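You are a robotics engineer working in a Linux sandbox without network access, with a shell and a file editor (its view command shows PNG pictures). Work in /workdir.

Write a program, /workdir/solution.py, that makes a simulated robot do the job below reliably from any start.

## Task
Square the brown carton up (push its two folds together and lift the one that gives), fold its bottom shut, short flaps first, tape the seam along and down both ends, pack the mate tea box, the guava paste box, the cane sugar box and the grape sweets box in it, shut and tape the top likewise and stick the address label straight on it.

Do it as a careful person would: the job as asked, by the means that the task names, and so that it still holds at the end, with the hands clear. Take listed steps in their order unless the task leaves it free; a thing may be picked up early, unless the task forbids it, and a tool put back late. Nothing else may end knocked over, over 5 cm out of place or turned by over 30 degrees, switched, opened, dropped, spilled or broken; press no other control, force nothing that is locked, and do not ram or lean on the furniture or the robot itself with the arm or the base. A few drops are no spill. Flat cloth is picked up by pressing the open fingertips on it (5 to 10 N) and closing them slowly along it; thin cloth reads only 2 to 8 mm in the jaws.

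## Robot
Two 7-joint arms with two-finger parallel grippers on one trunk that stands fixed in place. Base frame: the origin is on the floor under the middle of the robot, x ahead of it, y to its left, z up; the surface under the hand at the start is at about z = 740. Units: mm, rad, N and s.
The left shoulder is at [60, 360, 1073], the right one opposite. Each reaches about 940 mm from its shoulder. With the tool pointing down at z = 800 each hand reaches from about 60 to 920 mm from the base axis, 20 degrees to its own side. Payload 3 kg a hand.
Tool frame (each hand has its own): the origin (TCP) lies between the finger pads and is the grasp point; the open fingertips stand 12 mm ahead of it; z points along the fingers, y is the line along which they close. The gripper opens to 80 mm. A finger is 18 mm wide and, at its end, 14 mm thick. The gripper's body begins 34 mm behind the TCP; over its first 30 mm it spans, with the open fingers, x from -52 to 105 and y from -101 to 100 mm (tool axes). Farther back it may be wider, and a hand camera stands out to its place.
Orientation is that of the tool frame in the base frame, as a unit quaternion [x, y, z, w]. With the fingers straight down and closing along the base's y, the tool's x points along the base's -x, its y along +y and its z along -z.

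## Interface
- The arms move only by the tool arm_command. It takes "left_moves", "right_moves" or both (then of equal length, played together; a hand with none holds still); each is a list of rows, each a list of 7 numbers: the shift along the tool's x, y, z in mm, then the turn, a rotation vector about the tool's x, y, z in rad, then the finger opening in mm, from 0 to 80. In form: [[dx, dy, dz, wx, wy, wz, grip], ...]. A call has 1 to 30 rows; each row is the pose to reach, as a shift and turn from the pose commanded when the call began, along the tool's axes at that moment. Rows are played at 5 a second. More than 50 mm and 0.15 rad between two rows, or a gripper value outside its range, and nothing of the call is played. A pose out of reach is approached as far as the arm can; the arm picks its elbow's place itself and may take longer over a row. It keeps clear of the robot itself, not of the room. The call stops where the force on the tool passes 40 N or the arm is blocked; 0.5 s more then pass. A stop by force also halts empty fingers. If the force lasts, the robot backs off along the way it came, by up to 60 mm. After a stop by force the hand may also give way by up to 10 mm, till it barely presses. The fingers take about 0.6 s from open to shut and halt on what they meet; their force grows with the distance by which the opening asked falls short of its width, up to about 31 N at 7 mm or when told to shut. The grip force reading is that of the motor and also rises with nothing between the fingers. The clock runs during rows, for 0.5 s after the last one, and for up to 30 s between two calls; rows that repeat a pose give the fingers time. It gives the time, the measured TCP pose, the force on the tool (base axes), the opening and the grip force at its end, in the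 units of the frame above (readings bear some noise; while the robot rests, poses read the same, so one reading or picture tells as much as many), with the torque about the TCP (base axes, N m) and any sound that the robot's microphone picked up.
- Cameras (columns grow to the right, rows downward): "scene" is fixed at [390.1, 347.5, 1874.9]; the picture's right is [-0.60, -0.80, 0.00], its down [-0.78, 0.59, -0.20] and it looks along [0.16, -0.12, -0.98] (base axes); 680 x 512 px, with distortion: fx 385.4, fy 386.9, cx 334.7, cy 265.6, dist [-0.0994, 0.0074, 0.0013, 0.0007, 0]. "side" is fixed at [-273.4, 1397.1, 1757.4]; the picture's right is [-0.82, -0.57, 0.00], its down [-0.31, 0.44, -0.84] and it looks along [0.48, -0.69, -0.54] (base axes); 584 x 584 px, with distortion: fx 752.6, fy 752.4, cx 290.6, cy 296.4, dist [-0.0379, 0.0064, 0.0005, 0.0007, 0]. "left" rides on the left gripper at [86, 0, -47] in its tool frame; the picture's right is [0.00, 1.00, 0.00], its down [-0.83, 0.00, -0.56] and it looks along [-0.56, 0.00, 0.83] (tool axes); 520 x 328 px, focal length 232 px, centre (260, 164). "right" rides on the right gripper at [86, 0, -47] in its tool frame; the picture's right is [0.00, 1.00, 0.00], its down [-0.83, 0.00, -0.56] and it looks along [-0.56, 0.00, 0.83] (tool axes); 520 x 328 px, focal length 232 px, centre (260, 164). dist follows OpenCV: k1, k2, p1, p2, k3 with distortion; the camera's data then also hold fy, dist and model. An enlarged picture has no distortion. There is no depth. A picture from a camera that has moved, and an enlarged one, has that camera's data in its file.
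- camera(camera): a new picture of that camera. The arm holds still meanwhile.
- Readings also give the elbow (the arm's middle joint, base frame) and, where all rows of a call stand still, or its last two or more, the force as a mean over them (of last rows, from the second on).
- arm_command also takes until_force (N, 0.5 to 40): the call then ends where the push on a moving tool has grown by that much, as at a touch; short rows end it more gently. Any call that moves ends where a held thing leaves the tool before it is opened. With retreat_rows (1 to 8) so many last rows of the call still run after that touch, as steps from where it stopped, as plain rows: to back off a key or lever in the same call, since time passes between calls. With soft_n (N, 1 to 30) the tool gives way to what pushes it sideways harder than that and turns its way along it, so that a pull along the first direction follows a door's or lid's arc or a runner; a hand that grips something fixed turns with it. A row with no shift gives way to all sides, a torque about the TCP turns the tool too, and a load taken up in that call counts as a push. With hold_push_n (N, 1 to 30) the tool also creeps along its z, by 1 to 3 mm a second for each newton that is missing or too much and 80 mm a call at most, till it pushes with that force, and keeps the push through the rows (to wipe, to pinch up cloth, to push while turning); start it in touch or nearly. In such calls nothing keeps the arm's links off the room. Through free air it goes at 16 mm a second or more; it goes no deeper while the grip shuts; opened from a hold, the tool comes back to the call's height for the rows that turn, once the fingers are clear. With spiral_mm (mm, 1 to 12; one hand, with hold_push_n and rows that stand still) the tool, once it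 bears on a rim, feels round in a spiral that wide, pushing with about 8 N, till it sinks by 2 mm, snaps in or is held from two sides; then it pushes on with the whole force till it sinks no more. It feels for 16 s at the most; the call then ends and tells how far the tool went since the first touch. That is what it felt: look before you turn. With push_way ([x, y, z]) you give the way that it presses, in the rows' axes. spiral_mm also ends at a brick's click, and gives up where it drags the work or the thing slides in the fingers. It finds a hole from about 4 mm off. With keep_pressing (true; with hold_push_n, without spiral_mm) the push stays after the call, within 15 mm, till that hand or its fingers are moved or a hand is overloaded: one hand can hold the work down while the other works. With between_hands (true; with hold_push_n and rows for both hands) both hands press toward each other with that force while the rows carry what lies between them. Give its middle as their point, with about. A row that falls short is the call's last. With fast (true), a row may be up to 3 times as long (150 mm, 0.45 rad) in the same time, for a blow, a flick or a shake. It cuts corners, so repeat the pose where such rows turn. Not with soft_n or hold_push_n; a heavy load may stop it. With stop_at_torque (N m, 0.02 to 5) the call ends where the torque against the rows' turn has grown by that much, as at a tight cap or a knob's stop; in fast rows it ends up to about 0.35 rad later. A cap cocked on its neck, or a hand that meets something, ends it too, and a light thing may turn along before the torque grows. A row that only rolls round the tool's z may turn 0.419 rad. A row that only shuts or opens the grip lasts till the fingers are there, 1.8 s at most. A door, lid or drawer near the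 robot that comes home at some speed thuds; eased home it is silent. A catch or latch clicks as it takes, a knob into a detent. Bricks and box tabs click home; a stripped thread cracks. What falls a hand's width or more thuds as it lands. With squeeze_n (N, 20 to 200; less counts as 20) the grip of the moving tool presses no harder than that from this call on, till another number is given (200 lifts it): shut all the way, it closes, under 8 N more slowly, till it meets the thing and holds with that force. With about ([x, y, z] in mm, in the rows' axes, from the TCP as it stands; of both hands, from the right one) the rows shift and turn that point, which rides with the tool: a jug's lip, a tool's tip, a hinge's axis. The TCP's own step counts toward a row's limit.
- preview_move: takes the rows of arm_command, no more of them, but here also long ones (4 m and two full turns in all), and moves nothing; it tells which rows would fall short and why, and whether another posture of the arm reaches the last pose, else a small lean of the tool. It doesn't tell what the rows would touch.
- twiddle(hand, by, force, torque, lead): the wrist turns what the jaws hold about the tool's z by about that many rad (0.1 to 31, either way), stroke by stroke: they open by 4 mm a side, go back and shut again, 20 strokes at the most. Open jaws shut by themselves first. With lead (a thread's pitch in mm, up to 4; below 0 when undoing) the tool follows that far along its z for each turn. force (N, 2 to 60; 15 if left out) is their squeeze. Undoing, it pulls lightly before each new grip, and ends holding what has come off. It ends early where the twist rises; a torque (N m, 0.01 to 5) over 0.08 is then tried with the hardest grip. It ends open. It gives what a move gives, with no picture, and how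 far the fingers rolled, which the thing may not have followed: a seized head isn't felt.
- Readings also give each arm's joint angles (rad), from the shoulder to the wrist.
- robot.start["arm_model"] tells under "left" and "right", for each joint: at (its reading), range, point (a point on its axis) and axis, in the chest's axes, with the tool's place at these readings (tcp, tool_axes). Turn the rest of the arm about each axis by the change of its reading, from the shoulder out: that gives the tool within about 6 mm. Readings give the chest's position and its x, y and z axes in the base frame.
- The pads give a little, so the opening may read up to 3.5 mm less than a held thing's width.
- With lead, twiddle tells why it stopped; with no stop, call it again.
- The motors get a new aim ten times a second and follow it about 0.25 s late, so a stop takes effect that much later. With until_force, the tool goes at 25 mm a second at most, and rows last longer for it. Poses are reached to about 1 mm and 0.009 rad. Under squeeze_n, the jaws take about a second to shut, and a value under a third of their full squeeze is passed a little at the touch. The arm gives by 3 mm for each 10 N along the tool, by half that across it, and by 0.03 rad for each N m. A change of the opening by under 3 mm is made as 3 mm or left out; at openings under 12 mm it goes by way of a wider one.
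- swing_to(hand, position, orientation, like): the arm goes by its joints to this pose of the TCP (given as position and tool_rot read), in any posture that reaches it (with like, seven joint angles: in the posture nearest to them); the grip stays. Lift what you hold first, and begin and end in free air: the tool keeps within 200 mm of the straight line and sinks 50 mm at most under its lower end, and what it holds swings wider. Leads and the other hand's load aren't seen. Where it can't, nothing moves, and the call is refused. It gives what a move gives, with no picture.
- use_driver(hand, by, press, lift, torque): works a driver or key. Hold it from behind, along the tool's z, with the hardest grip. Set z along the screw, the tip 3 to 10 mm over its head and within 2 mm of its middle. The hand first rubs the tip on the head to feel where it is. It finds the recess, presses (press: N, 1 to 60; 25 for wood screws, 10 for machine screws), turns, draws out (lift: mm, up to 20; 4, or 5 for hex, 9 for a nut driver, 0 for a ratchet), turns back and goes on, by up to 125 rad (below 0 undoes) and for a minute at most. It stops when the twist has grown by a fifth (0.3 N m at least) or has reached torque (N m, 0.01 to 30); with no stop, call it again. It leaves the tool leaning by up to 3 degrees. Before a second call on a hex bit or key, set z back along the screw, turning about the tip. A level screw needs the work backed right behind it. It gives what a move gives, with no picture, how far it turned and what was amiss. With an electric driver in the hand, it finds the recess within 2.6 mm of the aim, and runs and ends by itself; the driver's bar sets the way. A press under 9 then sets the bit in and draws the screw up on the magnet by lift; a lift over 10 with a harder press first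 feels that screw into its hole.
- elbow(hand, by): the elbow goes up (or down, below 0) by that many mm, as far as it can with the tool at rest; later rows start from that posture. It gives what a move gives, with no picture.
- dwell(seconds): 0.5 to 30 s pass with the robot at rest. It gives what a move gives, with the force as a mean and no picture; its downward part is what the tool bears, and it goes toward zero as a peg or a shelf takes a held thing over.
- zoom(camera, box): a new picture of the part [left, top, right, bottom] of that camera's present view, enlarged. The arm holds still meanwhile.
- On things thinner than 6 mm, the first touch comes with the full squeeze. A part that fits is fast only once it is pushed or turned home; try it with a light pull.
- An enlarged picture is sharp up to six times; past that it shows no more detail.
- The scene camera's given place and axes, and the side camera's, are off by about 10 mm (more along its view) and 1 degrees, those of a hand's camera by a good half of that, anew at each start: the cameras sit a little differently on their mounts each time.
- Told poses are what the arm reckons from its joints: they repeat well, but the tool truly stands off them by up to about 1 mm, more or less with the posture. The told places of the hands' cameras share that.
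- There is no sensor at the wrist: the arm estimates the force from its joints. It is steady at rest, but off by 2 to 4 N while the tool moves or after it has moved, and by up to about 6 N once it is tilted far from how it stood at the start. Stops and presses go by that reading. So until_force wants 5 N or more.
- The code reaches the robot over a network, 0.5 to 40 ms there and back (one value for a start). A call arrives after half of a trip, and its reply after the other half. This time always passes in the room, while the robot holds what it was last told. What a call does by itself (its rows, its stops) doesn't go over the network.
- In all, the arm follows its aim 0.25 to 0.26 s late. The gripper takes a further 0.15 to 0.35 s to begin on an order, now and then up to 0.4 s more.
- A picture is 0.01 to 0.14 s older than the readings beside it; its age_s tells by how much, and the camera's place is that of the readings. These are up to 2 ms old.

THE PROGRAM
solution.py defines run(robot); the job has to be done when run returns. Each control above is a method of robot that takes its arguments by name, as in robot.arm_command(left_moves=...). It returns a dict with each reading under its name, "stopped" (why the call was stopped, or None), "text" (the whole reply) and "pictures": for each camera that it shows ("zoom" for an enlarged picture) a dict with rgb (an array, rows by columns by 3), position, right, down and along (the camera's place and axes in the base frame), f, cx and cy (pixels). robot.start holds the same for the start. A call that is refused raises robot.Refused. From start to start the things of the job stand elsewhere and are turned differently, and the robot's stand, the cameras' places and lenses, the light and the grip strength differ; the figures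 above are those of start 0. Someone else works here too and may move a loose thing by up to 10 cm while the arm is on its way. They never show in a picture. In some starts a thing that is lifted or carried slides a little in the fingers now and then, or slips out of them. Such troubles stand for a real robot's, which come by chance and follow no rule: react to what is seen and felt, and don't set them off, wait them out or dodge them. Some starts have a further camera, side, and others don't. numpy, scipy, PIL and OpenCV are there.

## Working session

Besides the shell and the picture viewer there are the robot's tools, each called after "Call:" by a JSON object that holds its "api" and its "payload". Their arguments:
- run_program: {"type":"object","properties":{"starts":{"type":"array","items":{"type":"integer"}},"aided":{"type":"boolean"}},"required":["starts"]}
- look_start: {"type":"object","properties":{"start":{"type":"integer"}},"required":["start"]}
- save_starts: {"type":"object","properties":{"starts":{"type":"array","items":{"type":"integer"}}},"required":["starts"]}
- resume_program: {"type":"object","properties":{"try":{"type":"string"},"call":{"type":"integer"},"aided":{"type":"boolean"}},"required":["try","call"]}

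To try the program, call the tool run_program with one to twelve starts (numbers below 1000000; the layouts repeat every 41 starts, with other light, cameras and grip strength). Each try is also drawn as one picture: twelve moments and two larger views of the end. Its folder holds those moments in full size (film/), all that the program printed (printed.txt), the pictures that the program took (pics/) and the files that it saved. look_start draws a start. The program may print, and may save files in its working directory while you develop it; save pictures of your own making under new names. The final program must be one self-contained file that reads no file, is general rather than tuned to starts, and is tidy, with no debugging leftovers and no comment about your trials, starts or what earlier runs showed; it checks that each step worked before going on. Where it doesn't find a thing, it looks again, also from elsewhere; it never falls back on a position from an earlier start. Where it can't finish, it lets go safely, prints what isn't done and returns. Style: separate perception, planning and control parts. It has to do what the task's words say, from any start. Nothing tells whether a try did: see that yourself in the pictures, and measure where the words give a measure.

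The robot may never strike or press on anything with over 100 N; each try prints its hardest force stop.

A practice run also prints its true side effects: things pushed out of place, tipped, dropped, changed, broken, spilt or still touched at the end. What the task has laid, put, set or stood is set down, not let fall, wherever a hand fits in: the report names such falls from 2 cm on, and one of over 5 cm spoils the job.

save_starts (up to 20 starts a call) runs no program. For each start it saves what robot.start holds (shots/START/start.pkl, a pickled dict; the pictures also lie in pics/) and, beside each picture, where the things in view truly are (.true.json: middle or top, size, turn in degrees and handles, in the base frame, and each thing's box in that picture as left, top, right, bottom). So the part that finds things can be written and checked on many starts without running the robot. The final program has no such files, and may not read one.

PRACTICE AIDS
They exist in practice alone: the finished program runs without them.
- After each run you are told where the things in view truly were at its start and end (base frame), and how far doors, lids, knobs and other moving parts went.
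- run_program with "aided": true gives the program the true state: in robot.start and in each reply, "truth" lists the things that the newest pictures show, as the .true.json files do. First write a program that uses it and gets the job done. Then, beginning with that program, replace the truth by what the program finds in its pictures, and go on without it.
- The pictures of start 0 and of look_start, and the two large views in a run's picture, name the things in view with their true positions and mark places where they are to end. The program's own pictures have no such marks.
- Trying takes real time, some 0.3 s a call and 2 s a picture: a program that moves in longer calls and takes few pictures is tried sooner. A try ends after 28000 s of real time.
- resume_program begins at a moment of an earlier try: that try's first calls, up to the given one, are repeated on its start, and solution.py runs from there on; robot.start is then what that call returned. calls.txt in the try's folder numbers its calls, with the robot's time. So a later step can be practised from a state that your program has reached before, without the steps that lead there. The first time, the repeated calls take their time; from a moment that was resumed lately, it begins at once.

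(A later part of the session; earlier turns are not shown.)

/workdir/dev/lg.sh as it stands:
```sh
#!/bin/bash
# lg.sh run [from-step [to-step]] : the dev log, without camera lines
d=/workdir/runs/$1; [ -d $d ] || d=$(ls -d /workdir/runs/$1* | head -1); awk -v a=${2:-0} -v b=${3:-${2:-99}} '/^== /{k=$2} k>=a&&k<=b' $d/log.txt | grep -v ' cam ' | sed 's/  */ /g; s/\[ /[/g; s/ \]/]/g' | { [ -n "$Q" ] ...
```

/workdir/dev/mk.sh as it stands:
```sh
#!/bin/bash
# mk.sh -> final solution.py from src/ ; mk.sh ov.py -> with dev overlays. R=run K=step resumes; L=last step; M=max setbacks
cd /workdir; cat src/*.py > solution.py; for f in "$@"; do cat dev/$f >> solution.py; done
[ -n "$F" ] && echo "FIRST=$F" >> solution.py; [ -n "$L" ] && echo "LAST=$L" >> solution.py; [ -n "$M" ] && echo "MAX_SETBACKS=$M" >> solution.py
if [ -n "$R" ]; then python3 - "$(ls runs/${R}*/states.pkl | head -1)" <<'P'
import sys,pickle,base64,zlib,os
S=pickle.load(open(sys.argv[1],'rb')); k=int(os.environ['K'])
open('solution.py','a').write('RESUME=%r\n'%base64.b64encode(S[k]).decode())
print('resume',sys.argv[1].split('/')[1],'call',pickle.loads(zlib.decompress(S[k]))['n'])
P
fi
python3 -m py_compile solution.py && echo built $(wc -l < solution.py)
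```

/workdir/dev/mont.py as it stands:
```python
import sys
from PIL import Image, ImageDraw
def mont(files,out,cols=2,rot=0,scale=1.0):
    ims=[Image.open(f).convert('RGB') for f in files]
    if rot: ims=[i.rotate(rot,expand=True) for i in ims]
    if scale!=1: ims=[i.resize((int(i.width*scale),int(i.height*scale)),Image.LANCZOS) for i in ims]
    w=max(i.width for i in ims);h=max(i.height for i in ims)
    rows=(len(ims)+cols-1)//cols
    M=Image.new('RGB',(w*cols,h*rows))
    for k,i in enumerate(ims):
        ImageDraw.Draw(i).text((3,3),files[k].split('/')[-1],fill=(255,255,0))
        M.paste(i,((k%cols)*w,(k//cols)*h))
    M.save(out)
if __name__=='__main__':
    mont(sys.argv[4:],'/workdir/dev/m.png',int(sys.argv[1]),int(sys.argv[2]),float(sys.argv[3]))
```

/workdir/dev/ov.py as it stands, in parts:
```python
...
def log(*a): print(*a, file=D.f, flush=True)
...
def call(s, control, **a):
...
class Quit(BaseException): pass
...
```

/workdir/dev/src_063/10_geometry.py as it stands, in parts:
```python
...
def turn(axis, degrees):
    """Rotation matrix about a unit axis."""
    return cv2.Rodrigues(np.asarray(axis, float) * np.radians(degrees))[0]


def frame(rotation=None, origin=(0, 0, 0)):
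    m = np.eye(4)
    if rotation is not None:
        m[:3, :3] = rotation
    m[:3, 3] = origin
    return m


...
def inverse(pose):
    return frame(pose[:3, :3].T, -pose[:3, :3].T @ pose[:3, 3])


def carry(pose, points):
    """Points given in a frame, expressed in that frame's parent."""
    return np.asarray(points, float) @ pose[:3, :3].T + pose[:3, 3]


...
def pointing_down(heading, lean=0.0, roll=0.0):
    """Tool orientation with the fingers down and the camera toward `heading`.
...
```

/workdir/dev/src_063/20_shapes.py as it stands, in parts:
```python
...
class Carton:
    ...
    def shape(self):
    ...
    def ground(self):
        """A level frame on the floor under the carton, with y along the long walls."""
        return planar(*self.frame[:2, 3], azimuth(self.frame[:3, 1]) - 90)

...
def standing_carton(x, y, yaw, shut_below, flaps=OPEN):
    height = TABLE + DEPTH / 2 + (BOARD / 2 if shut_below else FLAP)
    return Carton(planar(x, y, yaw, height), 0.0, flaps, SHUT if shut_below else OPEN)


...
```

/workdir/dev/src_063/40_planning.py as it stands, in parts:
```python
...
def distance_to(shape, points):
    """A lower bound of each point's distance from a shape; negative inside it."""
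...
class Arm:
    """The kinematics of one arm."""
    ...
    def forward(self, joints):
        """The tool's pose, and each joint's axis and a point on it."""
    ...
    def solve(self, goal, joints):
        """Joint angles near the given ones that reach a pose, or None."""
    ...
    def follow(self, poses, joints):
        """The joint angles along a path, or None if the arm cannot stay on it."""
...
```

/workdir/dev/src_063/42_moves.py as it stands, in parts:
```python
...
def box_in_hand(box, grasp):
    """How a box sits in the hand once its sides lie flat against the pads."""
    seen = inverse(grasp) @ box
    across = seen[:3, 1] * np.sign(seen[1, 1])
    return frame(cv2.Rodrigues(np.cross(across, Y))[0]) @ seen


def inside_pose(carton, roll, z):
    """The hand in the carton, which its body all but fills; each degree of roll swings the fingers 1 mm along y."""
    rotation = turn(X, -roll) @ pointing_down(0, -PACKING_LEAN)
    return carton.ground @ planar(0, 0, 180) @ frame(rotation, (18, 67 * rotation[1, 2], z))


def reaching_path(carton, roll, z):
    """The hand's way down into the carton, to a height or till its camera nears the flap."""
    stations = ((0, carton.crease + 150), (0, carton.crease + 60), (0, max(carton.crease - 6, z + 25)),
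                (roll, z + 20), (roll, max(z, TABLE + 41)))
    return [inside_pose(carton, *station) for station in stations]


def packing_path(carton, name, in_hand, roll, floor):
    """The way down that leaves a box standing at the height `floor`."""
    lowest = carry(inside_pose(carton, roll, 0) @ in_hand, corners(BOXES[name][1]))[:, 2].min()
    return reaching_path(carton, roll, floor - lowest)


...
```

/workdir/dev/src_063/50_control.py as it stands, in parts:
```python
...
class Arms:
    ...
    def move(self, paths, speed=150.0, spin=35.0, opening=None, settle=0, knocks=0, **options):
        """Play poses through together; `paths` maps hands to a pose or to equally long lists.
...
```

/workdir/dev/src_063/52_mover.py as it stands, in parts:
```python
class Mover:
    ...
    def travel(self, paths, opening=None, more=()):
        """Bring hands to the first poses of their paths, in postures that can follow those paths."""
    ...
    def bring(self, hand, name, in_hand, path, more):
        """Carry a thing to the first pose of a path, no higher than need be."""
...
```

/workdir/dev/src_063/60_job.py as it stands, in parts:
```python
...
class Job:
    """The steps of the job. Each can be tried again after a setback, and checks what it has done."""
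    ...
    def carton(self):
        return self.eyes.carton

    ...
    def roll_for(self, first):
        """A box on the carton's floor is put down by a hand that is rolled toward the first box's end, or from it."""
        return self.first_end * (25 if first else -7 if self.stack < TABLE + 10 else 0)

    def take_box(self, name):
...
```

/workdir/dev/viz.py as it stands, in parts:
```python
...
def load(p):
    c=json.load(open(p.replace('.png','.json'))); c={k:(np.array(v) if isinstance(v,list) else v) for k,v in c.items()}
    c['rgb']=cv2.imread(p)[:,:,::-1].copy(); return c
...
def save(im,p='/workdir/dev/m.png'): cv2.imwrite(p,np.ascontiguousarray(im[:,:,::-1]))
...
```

```bash
cd /workdir; cat src/40_planning.py; sed -n 1,198p src/42_moves.py
```

```text
# ======================================================================== planning

def distance_to(shape, points):
    """A lower bound of each point's distance from a shape; negative inside it."""
    nearest = np.full(len(points), np.inf)
    for lower, upper in shape:
        axis, sides = upper[0] - lower[0], np.roll(lower, -1, 0) - lower
        normals = np.vstack([np.cross(sides, axis), axis, -axis])
        anchors = np.vstack([lower, upper[0], lower[0]])
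        normals *= np.sign(np.sum(normals * (anchors - (lower + upper).mean(0) / 2), 1))[:, None]
        normals /= np.linalg.norm(normals, axis=1)[:, None]
        nearest = np.minimum(nearest, np.max(points @ normals.T - np.sum(normals * anchors, 1), axis=1))
    return nearest


def hand_points(poses, opening):
    points = np.vstack([outline(finger_shape(opening), 4), outline(hand_body_shape(), 7)])
    return np.vstack([carry(pose, points) for pose in poses])


class Room:
    """The table and what stands on it, the carton aside."""

    CELL = 5.0

    def __init__(self):
        self.things = {}
        self.top = self.relief = None

    def shapes(self, without=()):
        return [prism for name, pose in self.things.items() if name not in without
                for prism in placed(pose, own_shape(name))]

    def _cells(self, image, points):
        return lookup(image.astype(np.float32), (points[:, 1::-1] - AREA[::-1, 0]) / self.CELL)

    def on_table(self, points):
        return self._cells(self.top, points) > 0.5

    def gaps(self, points, without=(), more=()):
        gaps = distance_to(self.shapes(without) + list(more), points)
        if self.relief is not None:
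            relief = self._cells(cv2.dilate(self.relief, np.ones((3, 3))), points)
            gaps = np.minimum(gaps, np.where(relief > 1, 0.6 * (points[:, 2] - TABLE - relief), np.inf))
        return gaps

    def clearance(self, points, without=(), more=()):
        return self.gaps(points, without, more).min()


def densified(poses, step=70.0, angle=25.0):
    dense = [poses[0]]
    for a, b in zip(poses, poses[1:]):
        count = int(np.max(apart(a, b) / vec(step, angle))) + 1
        dense += [blend(a, b, (i + 1) / count) for i in range(count)]
    return dense


class Arm:
    """The kinematics of one arm."""

    # Postures to begin a search from: fingers down, toward the other hand, and ahead in two ways.
    SEEDS = ((0.2, 0.3, 0, 1.9, 0, 1), (0.4, 0.4, -0.3, 2.1, 1.4, 1.3),
             (1.1, 0.6, 0, 2.1, -2, 1.4), (0.4, 0, 0.1, 2.5, -2.6, 1))

    def __init__(self, model, chest, side):
        self.side = side
        self.at, self.limits = np.array(model['at']), np.array(model['range'])
        self.points = carry(chest, model['point'])
        self.axes = np.array([chest[:3, :3] @ unit(axis) for axis in model['axis']])
        self.tool = chest @ frame(Rotation.from_matrix(np.transpose(model['tool_axes'])).as_matrix(), model['tcp'])

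    def forward(self, joints):
        """The tool's pose, and each joint's axis and a point on it."""
        rotation, offset = np.eye(3), np.zeros(3)
        axes, points = np.empty((2, 7, 3))
        for i, angle in enumerate(joints - self.at):
            axes[i], points[i] = rotation @ self.axes[i], rotation @ self.points[i] + offset
            rotation = rotation @ cv2.Rodrigues(self.axes[i] * angle)[0]
            offset = points[i] - rotation @ self.points[i]
        return frame(rotation, offset) @ self.tool, axes, points

    def solve(self, goal, joints):
        """Joint angles near the given ones that reach a pose, or None."""
        middle, half = self.limits.mean(1), np.ptp(self.limits, axis=1) / 2
        for step in range(50):
            tool, axes, points = self.forward(joints)
            error = np.r_[(goal[:3, 3] - tool[:3, 3]) / 300, cv2.Rodrigues(goal[:3, :3] @ tool[:3, :3].T)[0].ravel()]
            if step > 3 and np.abs(error).max() < 0.003:
                return joints
            jacobian = np.vstack([np.cross(axes, tool[:3, 3] - points).T / 300, axes.T])
            used = (joints - middle) / half
            freedom = jacobian.T * np.clip(8 * (1 - np.abs(used)), 0.03, 1)[:, None]
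            undo = freedom @ np.linalg.inv(jacobian @ freedom + 5e-4 * np.eye(6))
            ease = -0.12 * used ** 7 * (step < 25)
            change = undo @ (error - jacobian @ ease) + ease
            joints = np.clip(joints + change * min(1, 0.4 / (np.abs(change).max() + 1e-9)), *self.limits.T)
        return None

    def follow(self, poses, joints):
        """The joint angles along a path, or None if the arm cannot stay on it."""
        track = []
        for pose in densified(poses):
            joints = self.solve(pose, joints)
            if joints is None or track and np.abs(joints - track[-1]).max() > 1.2:
                return None
            track.append(joints)
        return np.array(track)

    def arc(self, ends, postures):
        """The poses between two ends as the joints turn evenly, in postures near the given ones; [] if there are none."""
        first, last = (self.solve(pose, joints) for pose, joints in zip(ends, postures))
        if first is None or last is None:
            return []
        count = 2 + int(np.abs(last - first).max() / 0.35)
        return [ends[0], *(self.forward(joints)[0] for joints in np.linspace(first, last, count + 1)[1:-1]), ends[1]]

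    def comfort(self, track, room, more=()):
        """High when the joints keep off their ends, the elbow is up and out and the links are clear."""
        if track is None:
            return -np.inf
        spare = min((track - self.limits[:, 0]).min(), (self.limits[:, 1] - track).min(), track[:, 3].min() - 0.5)
        points = np.array([self.forward(joints)[2] for joints in track])
        elbow, wrist, last = points[:, 3], points[:, 5], points[:, 6]
        links = np.vstack([elbow, (elbow + wrist) / 2, wrist, last])
        gap = min(room.clearance(links, more=more), links[:, 2].min() - TABLE) - 55
        return (min(spare, 0.3) + min(gap, 25) / 100 + (elbow[:, 2].min() - 1300) / 2000
                + min((self.side * elbow[:, 1]).min() - 250, 0) / 700)

    def best_track(self, poses, room, more=()):
        """The most comfortable way to follow a path: its comfort and its joint angles."""
        starts = []
        for seed, roll in itertools.product(self.SEEDS, (-2.4, -0.8, 0.8)):
            joints = self.solve(poses[0], vec(*seed, roll))
            if joints is not None and all(np.abs(joints - other).max() > 0.5 for other in starts):
                starts.append(joints)
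        tracks = [self.follow(poses, joints) for joints in starts] + [None]
        return max(((self.comfort(track, room, more), track) for track in tracks), key=lambda pair: pair[0])


def fingertips(rotation, point):
    """The tool pose that has the middle of its fingertips at a point."""
    return frame(rotation, point - TIP * rotation[:, 2])


def touching(rotation, point, normal, opening, gap=0.0):
    """The tool pose whose fingertips stand over a point and, with their nearest corner, at its plane."""
    half = opening / 2 + FINGER[1]
    nearest = np.min(corners((FINGER[0], 2 * half, 0)) @ rotation.T @ normal)
    return fingertips(rotation, point + normal * (gap - nearest))


def in_frame(base, poses):
    return [base @ pose for pose in poses]


def watching(hand, x, y, z):
    """A pose from which a hand's camera looks at a place from that hand's own side."""
    return frame(pointing_down(90 * SIDE[hand], -4), (x - 20, y + 190 * SIDE[hand], z))


def survey_poses(hand):
    stations = ((540, 340, 180, -10), (600, 400, 90, -15), (640, 300, 20, -20), (600, 320, 90, -40), (580, 200, 90, -4))
    return [frame(pointing_down(SIDE[hand] * heading, lean), (x, SIDE[hand] * y, 1130)) for x, y, heading, lean in stations]


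class Squaring:
    """Pushing the flat carton's folds together, so that it opens as a diamond on its lower crease.

    The `leading` hand has the fold of the lower long wall, the `trailing` hand the other one.
    """

    # opening of the carton, lift of the lower long wall, lean of the two hands, push
    STAGES = ((6, 0, 4.5, 4.5, 32), (12, 0, 5, 5, 28), (20, 2, 6, 5, 22), (30, 6, 8, 4, 18), (45, 14, 10, 2, 14),
              (60, 22, 13, 0, 0), (75, 28, 16, 0, 0), (90, 34, 20, 0, 0), (105, 39, 26, -3, 0),
              (115, 42, 32, -5, 0), (125, 44, 38, -5, 0), (133, 46, 43, -5, 0))
    RETURN = ((110, 40, 30, -3), (95, 34, 24, 0), (88, 22, 25, 0), (86, 11, 28, 0))
    OPENING = 30
    PLACES = (0, -20, 20, -35, 35)     # along the folds

    def __init__(self, carton, along):
        self.base = carton.ground @ frame(origin=(along, -LONG / 2 - SHORT / 2 * sin(carton.skew), TABLE + 4))
        self.leading, self.trailing = HANDS if self.base[1, 1] > 0 else HANDS[::-1]
        opened = 90 + carton.skew
        self.beginning = (opened, 0, 4.5, 4.5)
        self.stages = [(angle, lift * np.interp(angle - opened, (0, 2 * opened), (0, 1)), *rest)
                       for angle, lift, *rest in self.STAGES if angle > opened + 3]

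    def poses(self, opened, lift, lead_lean, trail_lean, press=0.0):
        lead = LONG * vec(0, cos(lift), sin(lift))
        trail = SHORT * vec(0, -cos(opened - lift), sin(opened - lift))
        out = unit(lead - trail) * (BOARD * sin(opened / 2) - press)
        poses = {}
        for hand, fold, rotation, below in ((self.leading, lead + out, pointing_down(90, lead_lean), min(1 + 2 * lift, 6)),
                                            (self.trailing, trail - out, pointing_down(-90, -trail_lean), min(7 + lift, 10))):
            poses[hand] = self.base @ fingertips(rotation, fold + FINGER[0] / 2 * rotation[:, 0] + below * rotation[:, 2])
        return poses

    def hover(self, height):
        """The hands beside the folds, not yet touching."""
        poses = self.poses(*self.beginning, press=-6)
        return {hand: raised(pose, height + (hand == self.trailing) * 0.5) for hand, pose in poses.items()}

    def leaving(self, press):
        """The leading finger lets its fold slide down; then both hands draw away."""
        last = self.poses(*self.RETURN[-1], press)
        out = self.base[:3, 1]
        return [{self.leading: shifted(backed(last[self.leading], back), aside * out),
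                 self.trailing: shifted(last[self.trailing], -away * out)} for back, aside, away in ((0, 14, 12), (25, 14, 35))]

    def path(self, hand):
        stages = [stage[:4] for stage in self.stages[::-2][::-1]] + list(self.RETURN)
        return [self.hover(60)[hand], self.hover(0)[hand]] + [self.poses(*stage)[hand] for stage in stages]

    def clearance(self, room):
        return min(room.clearance(hand_points(self.path(hand), self.OPENING)) for hand in HANDS)

    def result(self, skew):
        """The carton as it lies afterward, if it keeps that skew."""
        centre = carry(self.base, (0, LONG / 2 + SHORT / 2 * sin(skew), 0))
        return lying_carton(*centre[:2], yaw_of(self.base), skew)


def plan_squaring(carton, room):
    """The place along the folds at which the hands have the most room."""
    return max((Squaring(carton, along) for along in Squaring.PLACES),
               key=lambda plan: min(plan.clearance(room), 8))


def plan_drag(carton, room):
    """The shortest shift of the flat carton that leaves the hands room at its folds."""
    own = outline(carton.shape(), 12)
    hands = [np.vstack([hand_points(Squaring(carton, along).path(hand)[1:4], Squaring.OPENING) for hand in HANDS])
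             for along in Squaring.PLACES[::3] + Squaring.PLACES[-1:]]
    feet, at_first = carry(carton.ground, grid((-70, 70), (-110, 110), (0,))), min(room.clearance(own), 4)

    def merit(shift):
        if not room.on_table(feet + shift).all():
            return -np.inf
        swept = room.clearance(np.vstack([own + shift / 2, own + shift]))
        return (min(max(room.clearance(points + shift) for points in hands), 8) - np.linalg.norm(shift) / 40
                + 3 * min(swept - at_first, 0))

    coarse = max(grid(range(-120, 41, 20), range(-45, 46, 15), (0,)), key=merit)
    return max(coarse + grid((-10, 0, 10), (-8, -4, 0, 4, 8), (0,)), key=merit)


def carried(carton, goal, room, steps=8):
    """Frames that take a carton to a goal, low over the table and clear of what stands on it."""
    own = carry(inverse(carton.frame), outline(carton.shape(), 4))
    frames = []
    for share in np.linspace(0, 1, steps + 1):
        pose = blend(carton.frame, goal, share)
        pose = raised(pose, TABLE + 30 - carry(pose, own)[:, 2].min())
        while 0 < share < 1 and room.clearance(carry(pose, own)) < 18 and pose[2, 3] < TABLE + 300:
            pose = raised(pose, 15)
        frames.append(pose)
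    for i in range(1, steps):
        frames[i] = at_height(frames[i], max(frames[i][2, 3], frames[i - 1][2, 3] - 25, frames[i + 1][2, 3] - 25))
    return frames


@dataclass
class Carry:
    hand: str
    grasp: np.ndarray
    path: list
    goal: Carton


def plan_stand_up(carton, spot, room, arms):
    """Pinch the upper long flap of the lying carton and stand it at the spot, that flap's end up."""
    goal = standing_carton(*spot, carton.other_flaps == SHUT)
    options = []
    for hand, slant, along, roll in itertools.product(HANDS, (0, -25, 25, -45, 45), (0, -45, 45), (90, -90)):
        rotation = turn(X, slant) @ pointing_down(roll)
        own = frame(rotation, (SHORT / 2 * cos(carton.skew) + BOARD / 2, SHORT / 2 * sin(carton.skew) + along,
                               DEPTH / 2 + FLAP - 22 * cos(slant)))
        options.append((abs(slant) / 300 + abs(along) / 900, hand, own))
    frames = carried(carton, goal.frame, room)
    best, best_merit = None, -np.inf
    for penalty, hand, own in sorted(options, key=lambda option: option[0]):
        if best_merit > 0.5 - penalty:
            break
        grasp = carton.frame @ own
        path = [pose @ own for pose in frames] + [goal.frame @ own]
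        approach = [raised(backed(grasp, 55), 150), backed(grasp, 55), grasp]
        gap = room.clearance(hand_points(approach + path, 50))
        comfort, _ = arms[hand].best_track(approach + path[::2] + path[-1:], room)
        if comfort + min(gap - 10, 0) / 30 - penalty > best_merit:
            best, best_merit = Carry(hand, grasp, path, goal), comfort + min(gap - 10, 0) / 30 - penalty
    if best is None:
        raise Setback('no arm can stand the carton up from where it lies')
    return best


def short_flap_poses(carton, angle, gap=0.0):
    """Both shut hands on the short flaps; they begin at the sharp corners, which squares the carton."""
    radius = np.interp(angle, (0, 60, 90, 120, 150), (55, 50, 40, 32, 30))
    lean, twist = np.interp(angle, (0, 60, 110, 150), (50, 40, 22, 10)), np.interp(angle, (60, 100), (10, 22))
    aside = np.interp(angle, (20, 60), (np.clip(2 * carton.skew, -15, 15), 0))
    poses = {}
    for hand, side in SIDE.items():
        crease = vec(side * aside, side * (LONG + BOARD) / 2, carton.crease - STEP)
        up, out = vec(0, -side * sin(angle), cos(angle)), vec(0, side * cos(angle), sin(angle))
        rotation = pointing_down(180 - side * twist, 0, -side * lean)
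        poses[hand] = carton.ground @ touching(rotation, crease + radius * up, out, 0, BOARD / 2 + gap)
    return poses


LONG_FLAP_SIDE = {'left': 1, 'right': -1}     # the left hand takes the far flap, the right one the near flap
STAGGER = 40.0                                # each hand works this far to its own side


def long_flap_poses(carton, angle, gap=0.0):
    """Both hands outside the long flaps: against the edge of one that leans out, else on its face."""
    poses = {}
    for hand, side in LONG_FLAP_SIDE.items():
        rotation = pointing_down(90 - 90 * side, np.interp(angle, (0, 60), (0, 5 if side > 0 else 28)))
        crease = vec(side * (SHORT + BOARD) / 2, side * STAGGER, carton.crease)
        up, out = vec(-side * sin(angle), 0, cos(angle)), vec(side * cos(angle), 0, sin(angle))
        if angle < 0:
            edge = crease + FLAP * up + (FINGER[0] / 2 + BOARD / 2 + gap) * side * X
            pose = fingertips(rotation, edge - 16 * Z)
        else:
            radius = np.interp(angle, (0, 30, 50, 70, 88), (58, 52, 48, 42, 38))
            pose = touching(rotation, crease + radius * up, out, 80, BOARD / 2 + gap)
        poses[hand] = carton.ground @ pose
    return poses


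def spreading_poses(carton, angle, gap=0.0):
    """Both open hands inside the long flaps, side by side, bending them outward."""
    poses = {}
    for hand, side in LONG_FLAP_SIDE.items():
        crease = vec(side * SHORT / 2, side * STAGGER, carton.crease)
        up, inward = vec(side * sin(angle), 0, cos(angle)), vec(-side * cos(angle), 0, sin(angle))
        rotation = pointing_down(90 - 90 * side, 0 if side > 0 else 15)
        poses[hand] = carton.ground @ touching(rotation, crease + 56 * up, inward, 80, BOARD / 2 + gap)
    return poses


HOLDING_OPENING = 72


def holding_pose(carton, along, lean, height):
    """The left hand astride the seam, its fingertips at a height over the shut flaps."""
    return carton.ground @ fingertips(pointing_down(90, lean), vec(0, along, carton.crease + 2 + height))


def gun_grasp(gun, room, more=()):
    """The grasp on the gun's handle, leaning no more than the things beside it ask for."""
    grasps = [gun @ GUN_GRIP @ frame(turn(X, lean)) for lean in (0, 6, -6, 12, -12)]
    return max(grasps, key=lambda grasp: min(room.clearance(hand_points([grasp], 50), ['gun'], more), 6))


def lifting_path(gun, pitch=30.0, gap=1.0):
    """Raise the gun's tail first: while the gun is level enough to sag, the table is just under its nose."""
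    own = outline(gun_shape(), 2)
    poses = [gun @ frame(turn(Y, angle), (-2.2 * angle, 0, 0)) for angle in np.linspace(10, pitch, 4)]
    return [raised(pose @ GUN_GRIP, TABLE + gap - carry(pose, own)[:, 2].min()) for pose in poses]


# Weak fingers let a level gun sag, and a push across the gun prises them open. So the weaker they are,
```

```bash
cd /workdir; cat > dev/e1.py <<'E'

def pic(job, cam, box=None, name=''):
    r = job.arms.call('zoom', camera=cam, box=box) if box else job.arms.call('camera', camera=cam)
    Image.fromarray(np.asarray(r['pictures']['zoom' if box else cam]['rgb']).astype(np.uint8)).save('e_%s_%s.png' % (name, cam))
def pack(job, name):
    arms = job.arms
    grasp = job.take_box(name)
    in_hand = box_in_hand(job.room.things[name], grasp)
    path = packing_path(job.carton, name, in_hand, job.roll_for(True), job.stack)
    log('path', [p[:3, 3].round() for p in path])
    job.mover.bring('left', name, in_hand, path, job.carton.shape())
    arms.move({'left': path[1]}); arms.move({'left': path[2]}, speed=25)
    c = job.carton
    with suppress(Setback):
        job.mover.travel({'right': [c.ground @ frame(turn(Z, -10) @ pointing_down(-90, 25), (-90, -290, 1010))]})
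    for z in range(830, 789, -5):
        try: arms.move({'left': inside_pose(c, -25, z)}, speed=15, spin=18, settle=2)
        except Setback: break
        log('   aim', arms.aim['left'][:3, 3])
        if z in (820, 805): pic(job, 'right', None, str(z))
    pic(job, 'right', None, 'end'); pic(job, 'side', None, 'end'); pic(job, 'scene', None, 'end')
    raise Quit()
Job.pack = pack
E
R=063_start6 K=9 dev/mk.sh ov.py e1.py
```

```text
resume 063_start6 call 218
built 2259
```

Call:
{"api": "resume_program", "payload": {"try": "063_start6", "call": 218, "aided": true}}

```text
start 6: the program ran to its end; ended at 392 s after 30 calls; force stops 0; side effects: parcel mate is still touched; parcel left top is still touched; picture: runs/064_start6/film.png
truly, at the start (base frame, mm): brown carton middle [681.0, 109.0, 742.0], turned -80.0 degrees; mate tea box middle [640.0, 297.0, 759.0], turned 6.0 degrees; brown carton inside top [628.0, 99.0, 818.0], turned -80.0 degrees; guava paste box middle [625.0, 382.0, 757.0], turned -13.0 degrees; cane sugar box middle [903.0, 257.0, 755.0], turned 90.0 degrees; grape sweets box middle [775.0, 323.0, 756.0], turned 1.0 degrees; address label middle [610.0, -445.0, 815.0], turned -93.0 degrees; brown carton back bottom flap middle [611.0, -56.0, 751.0], turned to 0.0 degrees (shut 90.0, open 0.0); red tape gun middle [730.0, -246.0, 769.0], turned 2.0 degrees; brown carton back wall middle [708.0, -38.0, 751.0], turned to 178.0 degrees (shut 90.0, open 0.0); brown carton back top flap middle [806.0, -20.0, 751.0], turned to 0.0 degrees (shut 90.0, open 0.0); brown carton left bottom flap middle [582.0, 126.0, 748.0], turned to 0.0 degrees (shut 90.0, open 0.0); label feeder middle [636.0, -446.0, 777.0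], turned -93.0 degrees; brown carton front bottom flap middle [584.0, 91.0, 742.0], turned to 0.0 degrees (shut 90.0, open 0.0); brown carton left wall middle [675.0, 144.0, 748.0], turned to 2.0 degrees (shut 90.0, open 0.0); table football ball middle [631.0, 518.0, 763.0], turned 177.0 degrees
truly, at the end (base frame, mm): brown carton middle [714.0, 16.0, 802.0], turned -90.0 degrees; mate tea box middle [629.0, -21.0, 795.0], turned -1.0 degrees; guava paste box middle [625.0, 383.0, 757.0], turned -13.0 degrees; cane sugar box middle [903.0, 257.0, 755.0], turned 90.0 degrees; grape sweets box middle [775.0, 323.0, 756.0], turned 1.0 degrees; address label middle [610.0, -445.0, 815.0], turned -93.0 degrees; brown carton back wall middle [560.0, 15.0, 803.0], turned to 90.9 degrees (shut 90.0, open 0.0); brown carton back bottom flap middle [598.0, 15.0, 742.0], turned to 90.3 degrees (shut 90.0, open 0.0); brown carton right bottom flap middle [636.0, -58.0, 746.0], turned to 90.0 degrees (shut 90.0, open 0.0); brown carton right wall middle [636.0, -96.0, 803.0], turned to 89.2 degrees (shut 90.0, open 0.0); brown carton front bottom flap middle [676.0, 16.0, 742.0], turned to 90.3 degrees (shut 90.0, open 0.0); brown carton right top flap middle [637.0, -97.0, 898.0], turned to -1.3 degrees (shut 90.0, open 0.0); brown carton back top flap middle [530.0, 15.0, 886.0], turned to -53.8 degrees (shut 90.0, open 0.0); brown carton left wall middle [638.0, 127.0, 803.0], turned to 89.2 degrees (shut 90.0, open 0.0); brown carton front top flap middle [745.0, 16.0, 885.0], turned to -53.8 degrees (shut 90.0, open 0.0); brown carton left top flap middle [638.0, 126.0, 898.0], turned to 1.5 degrees (shut 90.0, open 0.0)
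truly, parts that move: brown carton back bottom flap turns from 90 (shut) to 0 (open) degrees: 0 at the start, -2.5 to 90.4 on the way, 90.3 at the end; brown carton back wall turns from 90 (shut) to 0 (open) degrees: 178 at the start, 45 to 178 on the way, 90.9 at the end; brown carton back top flap turns from 90 (shut) to 0 (open) degrees: 0 at the start, -92 to 2.1 on the way, -53.8 at the end; brown carton left bottom flap turns from 90 (shut) to 0 (open) degrees: 0 at the start, 0 to 151.3 on the way, 90 at the end; brown carton front bottom flap turns from 90 (shut) to 0 (open) degrees: 0 at the start, 0 to 90.4 on the way, 90.3 at the end; brown carton left wall turns from 90 (shut) to 0 (open) degrees: 2 at the start, 2 to 135 on the way, 89.2 at the end; brown carton left top flap turns from 90 (shut) to 0 (open) degrees: 0 at the start, 0 to 1.5 on the way, 1.5 at the end; brown carton front top flap turns from 90 (shut) to 0 (open) degrees: 0 at the start, -92.2 to 1.5 on the way, -53.8 at the end
```

```bash
cd /workdir; W=250 dev/lg.sh 064_start6/ 9 9 | tail -32 | sed 's/ bb=90//; s/ fb=90//; s/lb=90 //; s/rb=90//'; python3 dev/mont.py 2 0 1.3 runs/064_start6/e_820_right.png runs/064_start6/e_end_right.png
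```

```text
== 9 packing the mate tea box (after call 218)
#220 354s look_from/travel L[600 399 1130] F[0.7 -0.8 1.5] w80 | C[714 16 802] y-90 t90 w89 bt=-54 ft=-54  
 locate other [639.6 299.2 6.9] score 0.57 sup 0.97/142 mate tea box err[-0.4 2.2] 0.9
#223 358s take_box/travel L[634 298 1130] F[0.2 -0.3 0.2] w80 | C[714 16 802] y-90 t90 w89 bt=-54 ft=-54  
#224 361s take_box/travel L[634 299 830] F[0.4 -2.6 0.] w80 | C[714 16 802] y-90 t90 w89 bt=-54 ft=-54  
 locate other [638.3 298. 6.5] score 0.00 sup 0.49/228 mate tea box err[-1.7 1.] 0.5
#226 364s pack/take_box L[634 298 775] F[1.1 -1.7 2.8] w80 | C[714 16 802] y-90 t90 w89 bt=-54 ft=-54  
#227 366s take_box/grip L[634 298 775] F[1.5 -0.9 2.4] w55 | C[714 16 802] y-90 t90 w89 bt=-54 ft=-54  
#228 367s pack/take_box L[634 298 820] F[1.1 -1.1 -1.4] w55 | C[714 16 802] y-90 t90 w89 bt=-54 ft=-54  
path [array([620., 15., 1013.]), array([620., 15., 923.]), array([620., 15., 857.]), array([620., -11., 807.]), array([620., -11., 787.])]
#230 372s pack/bring L[619 14 1013] F[-0.3 -0.2 -0.7] w55 | C[714 16 802] y-90 t90 w89 bt=-54 ft=-54  
#231 373s _run_module_as_main/pack L[620 14 924] F[0.4 -0.1 1.1] w55 | C[714 16 802] y-90 t90 w89 bt=-54 ft=-54  
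#232 376s _run_module_as_main/pack L[620 15 857] F[0.7 -1.4 -0.1] w55 | C[714 16 802] y-90 t90 w89 bt=-54 ft=-54  
#234 377s pack/travel R[548 -274 1130] F[0.7 0.7 -1.3] w80 | C[714 16 802] y-90 t90 w89 bt=-54 ft=-54  
#235 379s pack/travel R[547 -275 1010] F[-0.3 0.3 -1.] w80 | C[714 16 802] y-90 t90 w89 bt=-54 ft=-54  
#236 382s _run_module_as_main/pack L[620 -10 830] F[-0.6 -0.3 -0.7] w55 | C[714 16 802] y-90 t90 w89 bt=-54 ft=-54  
 aim [619.5 -10.6 830.]
#237 384s _run_module_as_main/pack L[619 -11 825] F[0.8 -0.8 -0.8] w55 | C[714 16 802] y-90 t90 w89 bt=-54 ft=-54  
 aim [619.5 -10.6 825.]
#238 385s _run_module_as_main/pack L[619 -11 820] F[0.8 0.4 -1.] w55 | C[714 16 802] y-90 t90 w89 bt=-54 ft=-54  
 aim [619.5 -10.6 820.]
#240 386s _run_module_as_main/pack L[619 -11 815] F[0.9 0.1 -0.8] w55 | C[714 16 802] y-90 t90 w89 bt=-54 ft=-54  
 aim [619.5 -10.6 815.]
#241 388s _run_module_as_main/pack L[619 -11 810] F[-0.4 -0.4 -0.9] w55 | C[714 16 802] y-90 t90 w89 bt=-54 ft=-54  
 aim [619.5 -10.6 810.]
#242 389s _run_module_as_main/pack L[620 -12 809] F[0.4 0.7 -1.7] w55 | C[714 16 802] y-90 t90 w89 bt=-54 ft=-54  
 aim [619.5 -10.6 805.]
#244 390s _run_module_as_main/pack L[622 -12 808] F[-1.8 3.3 -0.8] w55 | C[714 19 807] y-90 t90 w89 bt=-54 ft=-54  
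 aim [619.5 -10.6 800.]
#245 392s _run_module_as_main/pack L[623 -13 809] F[0.4 -1.1 -2.] w55 | C[714 16 802] y-90 t90 w89 bt=-54 ft=-54  stopped in row 3 (left hand): the arm was blocked (hand on something outside); the commanded pose is now the meas
END 248 C[714 16 802] y-90 t90 w89 bt=-54 ft=-54 
```

View /workdir/dev/m.png

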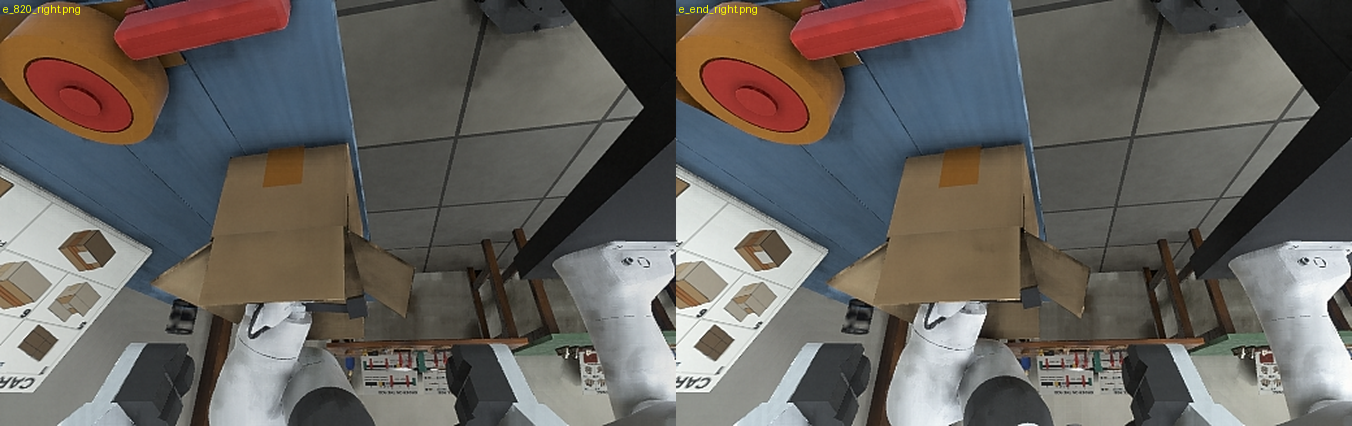

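```bash
cd /workdir; cat dev/ld.py; sed -n 1,40p dev/fk.py 2>/dev/null | cut -c1-220; cat dev/fk.sh; python3 dev/mont.py 2 0 1.2 runs/064_start6/e_end_side.png runs/064_start6/e_end_scene.png
```

```text
import glob,pickle,sys,time
sys.path.insert(0,'/workdir/dev')
exec(''.join(open(f).read() for f in sorted(glob.glob('/workdir/src/*.py'))))
from viz import hcat,vcat,save
np.set_printoptions(precision=1,suppress=True,linewidth=200)
#!/bin/bash
# fk.sh layouts... : offline kinematic check on two processors
cd /workdir; a=(); b=(); i=0; for n in "$@"; do if ((i++ % 2)); then a+=($n); else b+=($n); fi; done
python3 dev/fake.py ${a[@]} > /tmp/f1 2>&1 & python3 dev/fake.py ${b[@]} > /tmp/f2 2>&1; wait; cat /tmp/f1 /tmp/f2 | sed 's/edge [0-9]* foot [0-9]* //' | sort -n | cut -c1-${W:-420}
```

View /workdir/dev/m.png

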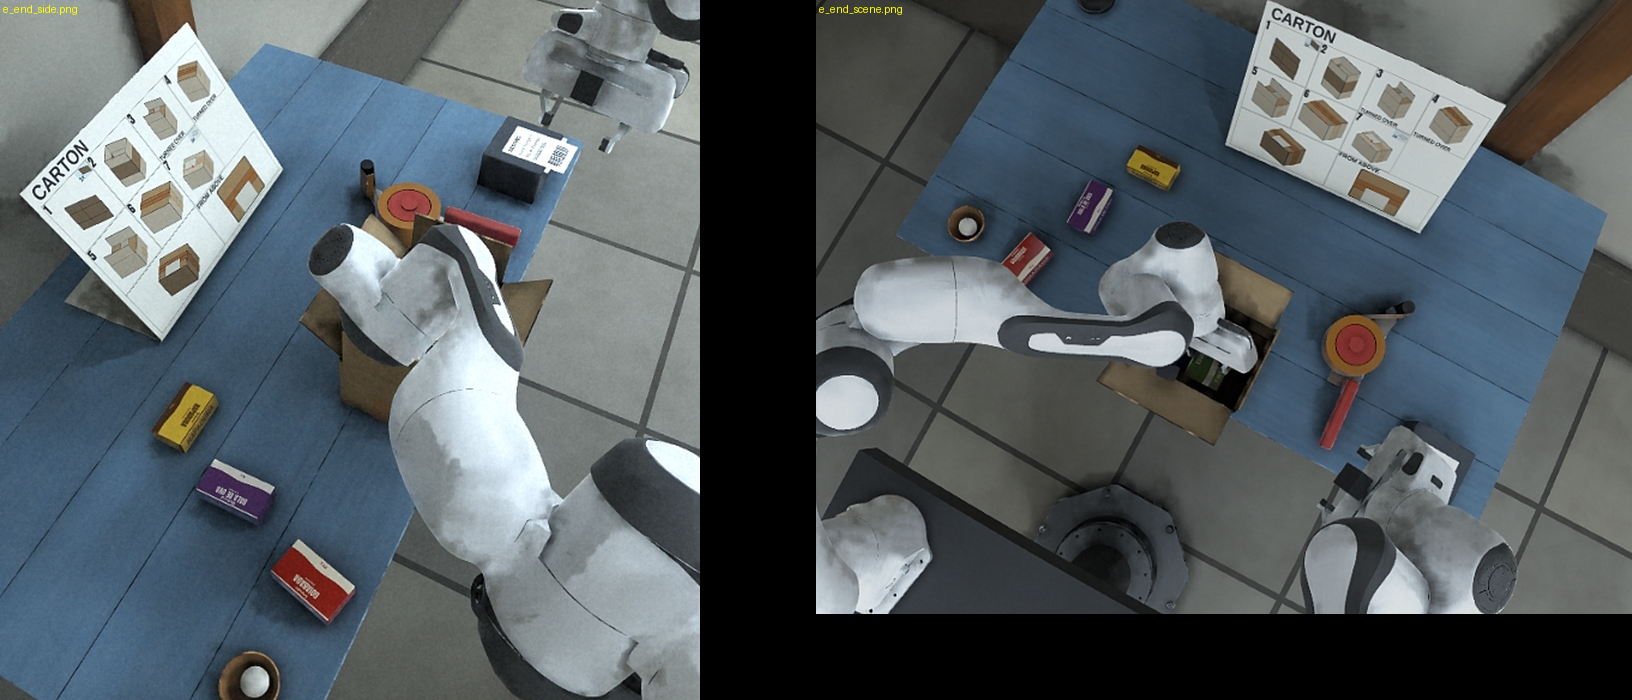

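```bash
cd /workdir; cat > dev/t21.py <<'E'
exec(open('/workdir/dev/ld.py').read())
st=pickle.load(open('shots/6/start.pkl','rb'))
chest = frame(np.transpose(st['chest axes']), st['chest position'])
A=Arm(st['arm_model']['left'],chest,1)
cases={6:((637,16,0),(0,.9,.9,1.2,-.3,1.7,.7),810),10:((575,.7,-2),(0,.6,.8,1.5,-.1,1.6,.7),803),26:((653,59,5),(.1,.7,.5,1.2,-.1,1.6,.6),800),13:((578,-2,-2),(.9,.6,-.4,1.4,.4,1.6,.4),794),27:((548,60,4),(.3,.3,.2,1.8,.2,1.4,.5),793),2:((579,13,0),(-1.9,-.8,2.1,1.5,.8,1.8,.2),794)}
for k,(c,q,z) in cases.items():
    C=standing_carton(*c,True,(-54,-54,0,0)); path=reaching_path(C,-25,z)
    tr=A.follow(path,np.array(q,float)); t,ax,p=A.forward(tr[-1])
    P=carry(inverse(C.ground),p); a6=ax[5]@C.ground[:3,:3]
    print(k,tr[-1],'elbow',P[3],'j6',P[5],'axis',a6.round(2)*100,'j7',P[6],'d',distance_to(C.shape(),np.array([p[5]+s*ax[5] for s in (-60,-30,0,30,60)])))
C=standing_carton(637,16,0,True,(-54,-54,0,0)); path=reaching_path(C,-25,790)
for q1 in (-.3,0,.2,.4,.6,.9,1.2):
    q=A.solve(path[-1],np.array([q1,.8,.9-1.8*q1,1.2,0,1.7,.7])); t,ax,p=A.forward(q); P=carry(inverse(C.ground),p)
    print(q,'elbow',p[3],'j6',P[5],distance_to(C.shape(),np.array([p[5]+s*ax[5] for s in (-60,-30,0,30,60)])))
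E
python3 dev/t21.py
```

```text
6 [-0.2  1.1  0.9  1.5 -0.3  1.1  0.5] elbow [-261.1  345.4 1156.2] j6 [  2.2 103.7 993. ] axis [ 41.  72. -56.] j7 [ 25.8  12.5 891.5] d [91.6 74.9 58.2 41.5 33.6]
10 [-0.2  1.   0.8  1.7 -0.1  0.9  0.4] elbow [-227.4  338.1 1202.9] j6 [ -0.5  98.3 990. ] axis [ 34.  77. -54.] j7 [ 25.8  12.5 884.5] d [87.7 71.4 55.2 39.  30.9]
26 [-0.1  1.   0.6  1.5  0.1  1.   0.3] elbow [-264.3  304.7 1193.1] j6 [ -3.3  90.9 992. ] axis [ 25.  82. -52.] j7 [ 25.8  12.5 881.5] d [88.1 72.6 57.2 41.7 26.5]
13 [ 0.7  0.8 -0.2  1.6  0.8  1.1 -0.1] elbow [-295.7  184.8 1235.6] j6 [  -5.8   59.8 1001.8] axis [-11.  92. -37.] j7 [ 25.8  12.5 875.5] d [105.5  78.2  67.   55.9  44.7]
27 [0.1 0.7 0.3 1.9 0.5 0.8 0. ] elbow [-219.7  251.9 1271.8] j6 [ -6.3  71.4 995.7] axis [  2.  90. -43.] j7 [ 25.8  12.5 874.5] d [92.7 73.9 60.9 48.  35. ]
2 [-1.9 -1.1  2.2  1.6  1.3  1.5 -0.3] elbow [-350.8   89.9 1184. ] j6 [  -3.    45.6 1006.9] axis [-26.  92. -29.] j7 [ 25.8  12.5 875.5] d [100.4  92.   72.1  63.4  54.8]
[-0.2  1.2  0.9  1.5 -0.3  1.1  0.5] elbow [ 379.2  361.7 1142.5] j6 [  2.  104.5 973.2] [71.8 55.1 38.4 21.7 34.4]
[-0.1  1.1  0.7  1.5 -0.1  1.   0.4] elbow [ 373.   338.  1163.9] j6 [ -1.1  97.1 977.9] [75.3 59.2 43.1 27.  30.2]
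[0.  1.  0.6 1.5 0.1 1.  0.3] elbow [ 364.4  311.8 1181.4] j6 [ -3.7  89.6 982.8] [78.6 63.3 48.  32.6 25.6]
[0.2 0.9 0.4 1.5 0.3 1.1 0.2] elbow [ 352.9  281.3 1194.5] j6 [ -5.5  81.3 987.6] [81.5 67.1 52.8 38.5 24.2]
[0.3 0.9 0.2 1.4 0.5 1.1 0. ] elbow [ 339.8  250.3 1201.1] j6 [ -6.3  73.4 991.7] [90.4 70.2 56.9 43.7 30.4]
[ 0.6  0.9 -0.2  1.4  0.8  1.2 -0.1] elbow [ 319.2  206.6 1199.5] j6 [ -6.5  63.7 996.3] [101.3  73.8  61.5  49.7  38. ]
[ 0.8  1.  -0.4  1.4  1.   1.3 -0.1] elbow [ 302.6  174.4 1188.8] j6 [ -5.7  57.6 998.7] [107.8  80.1  63.9  53.1  42.3]
```

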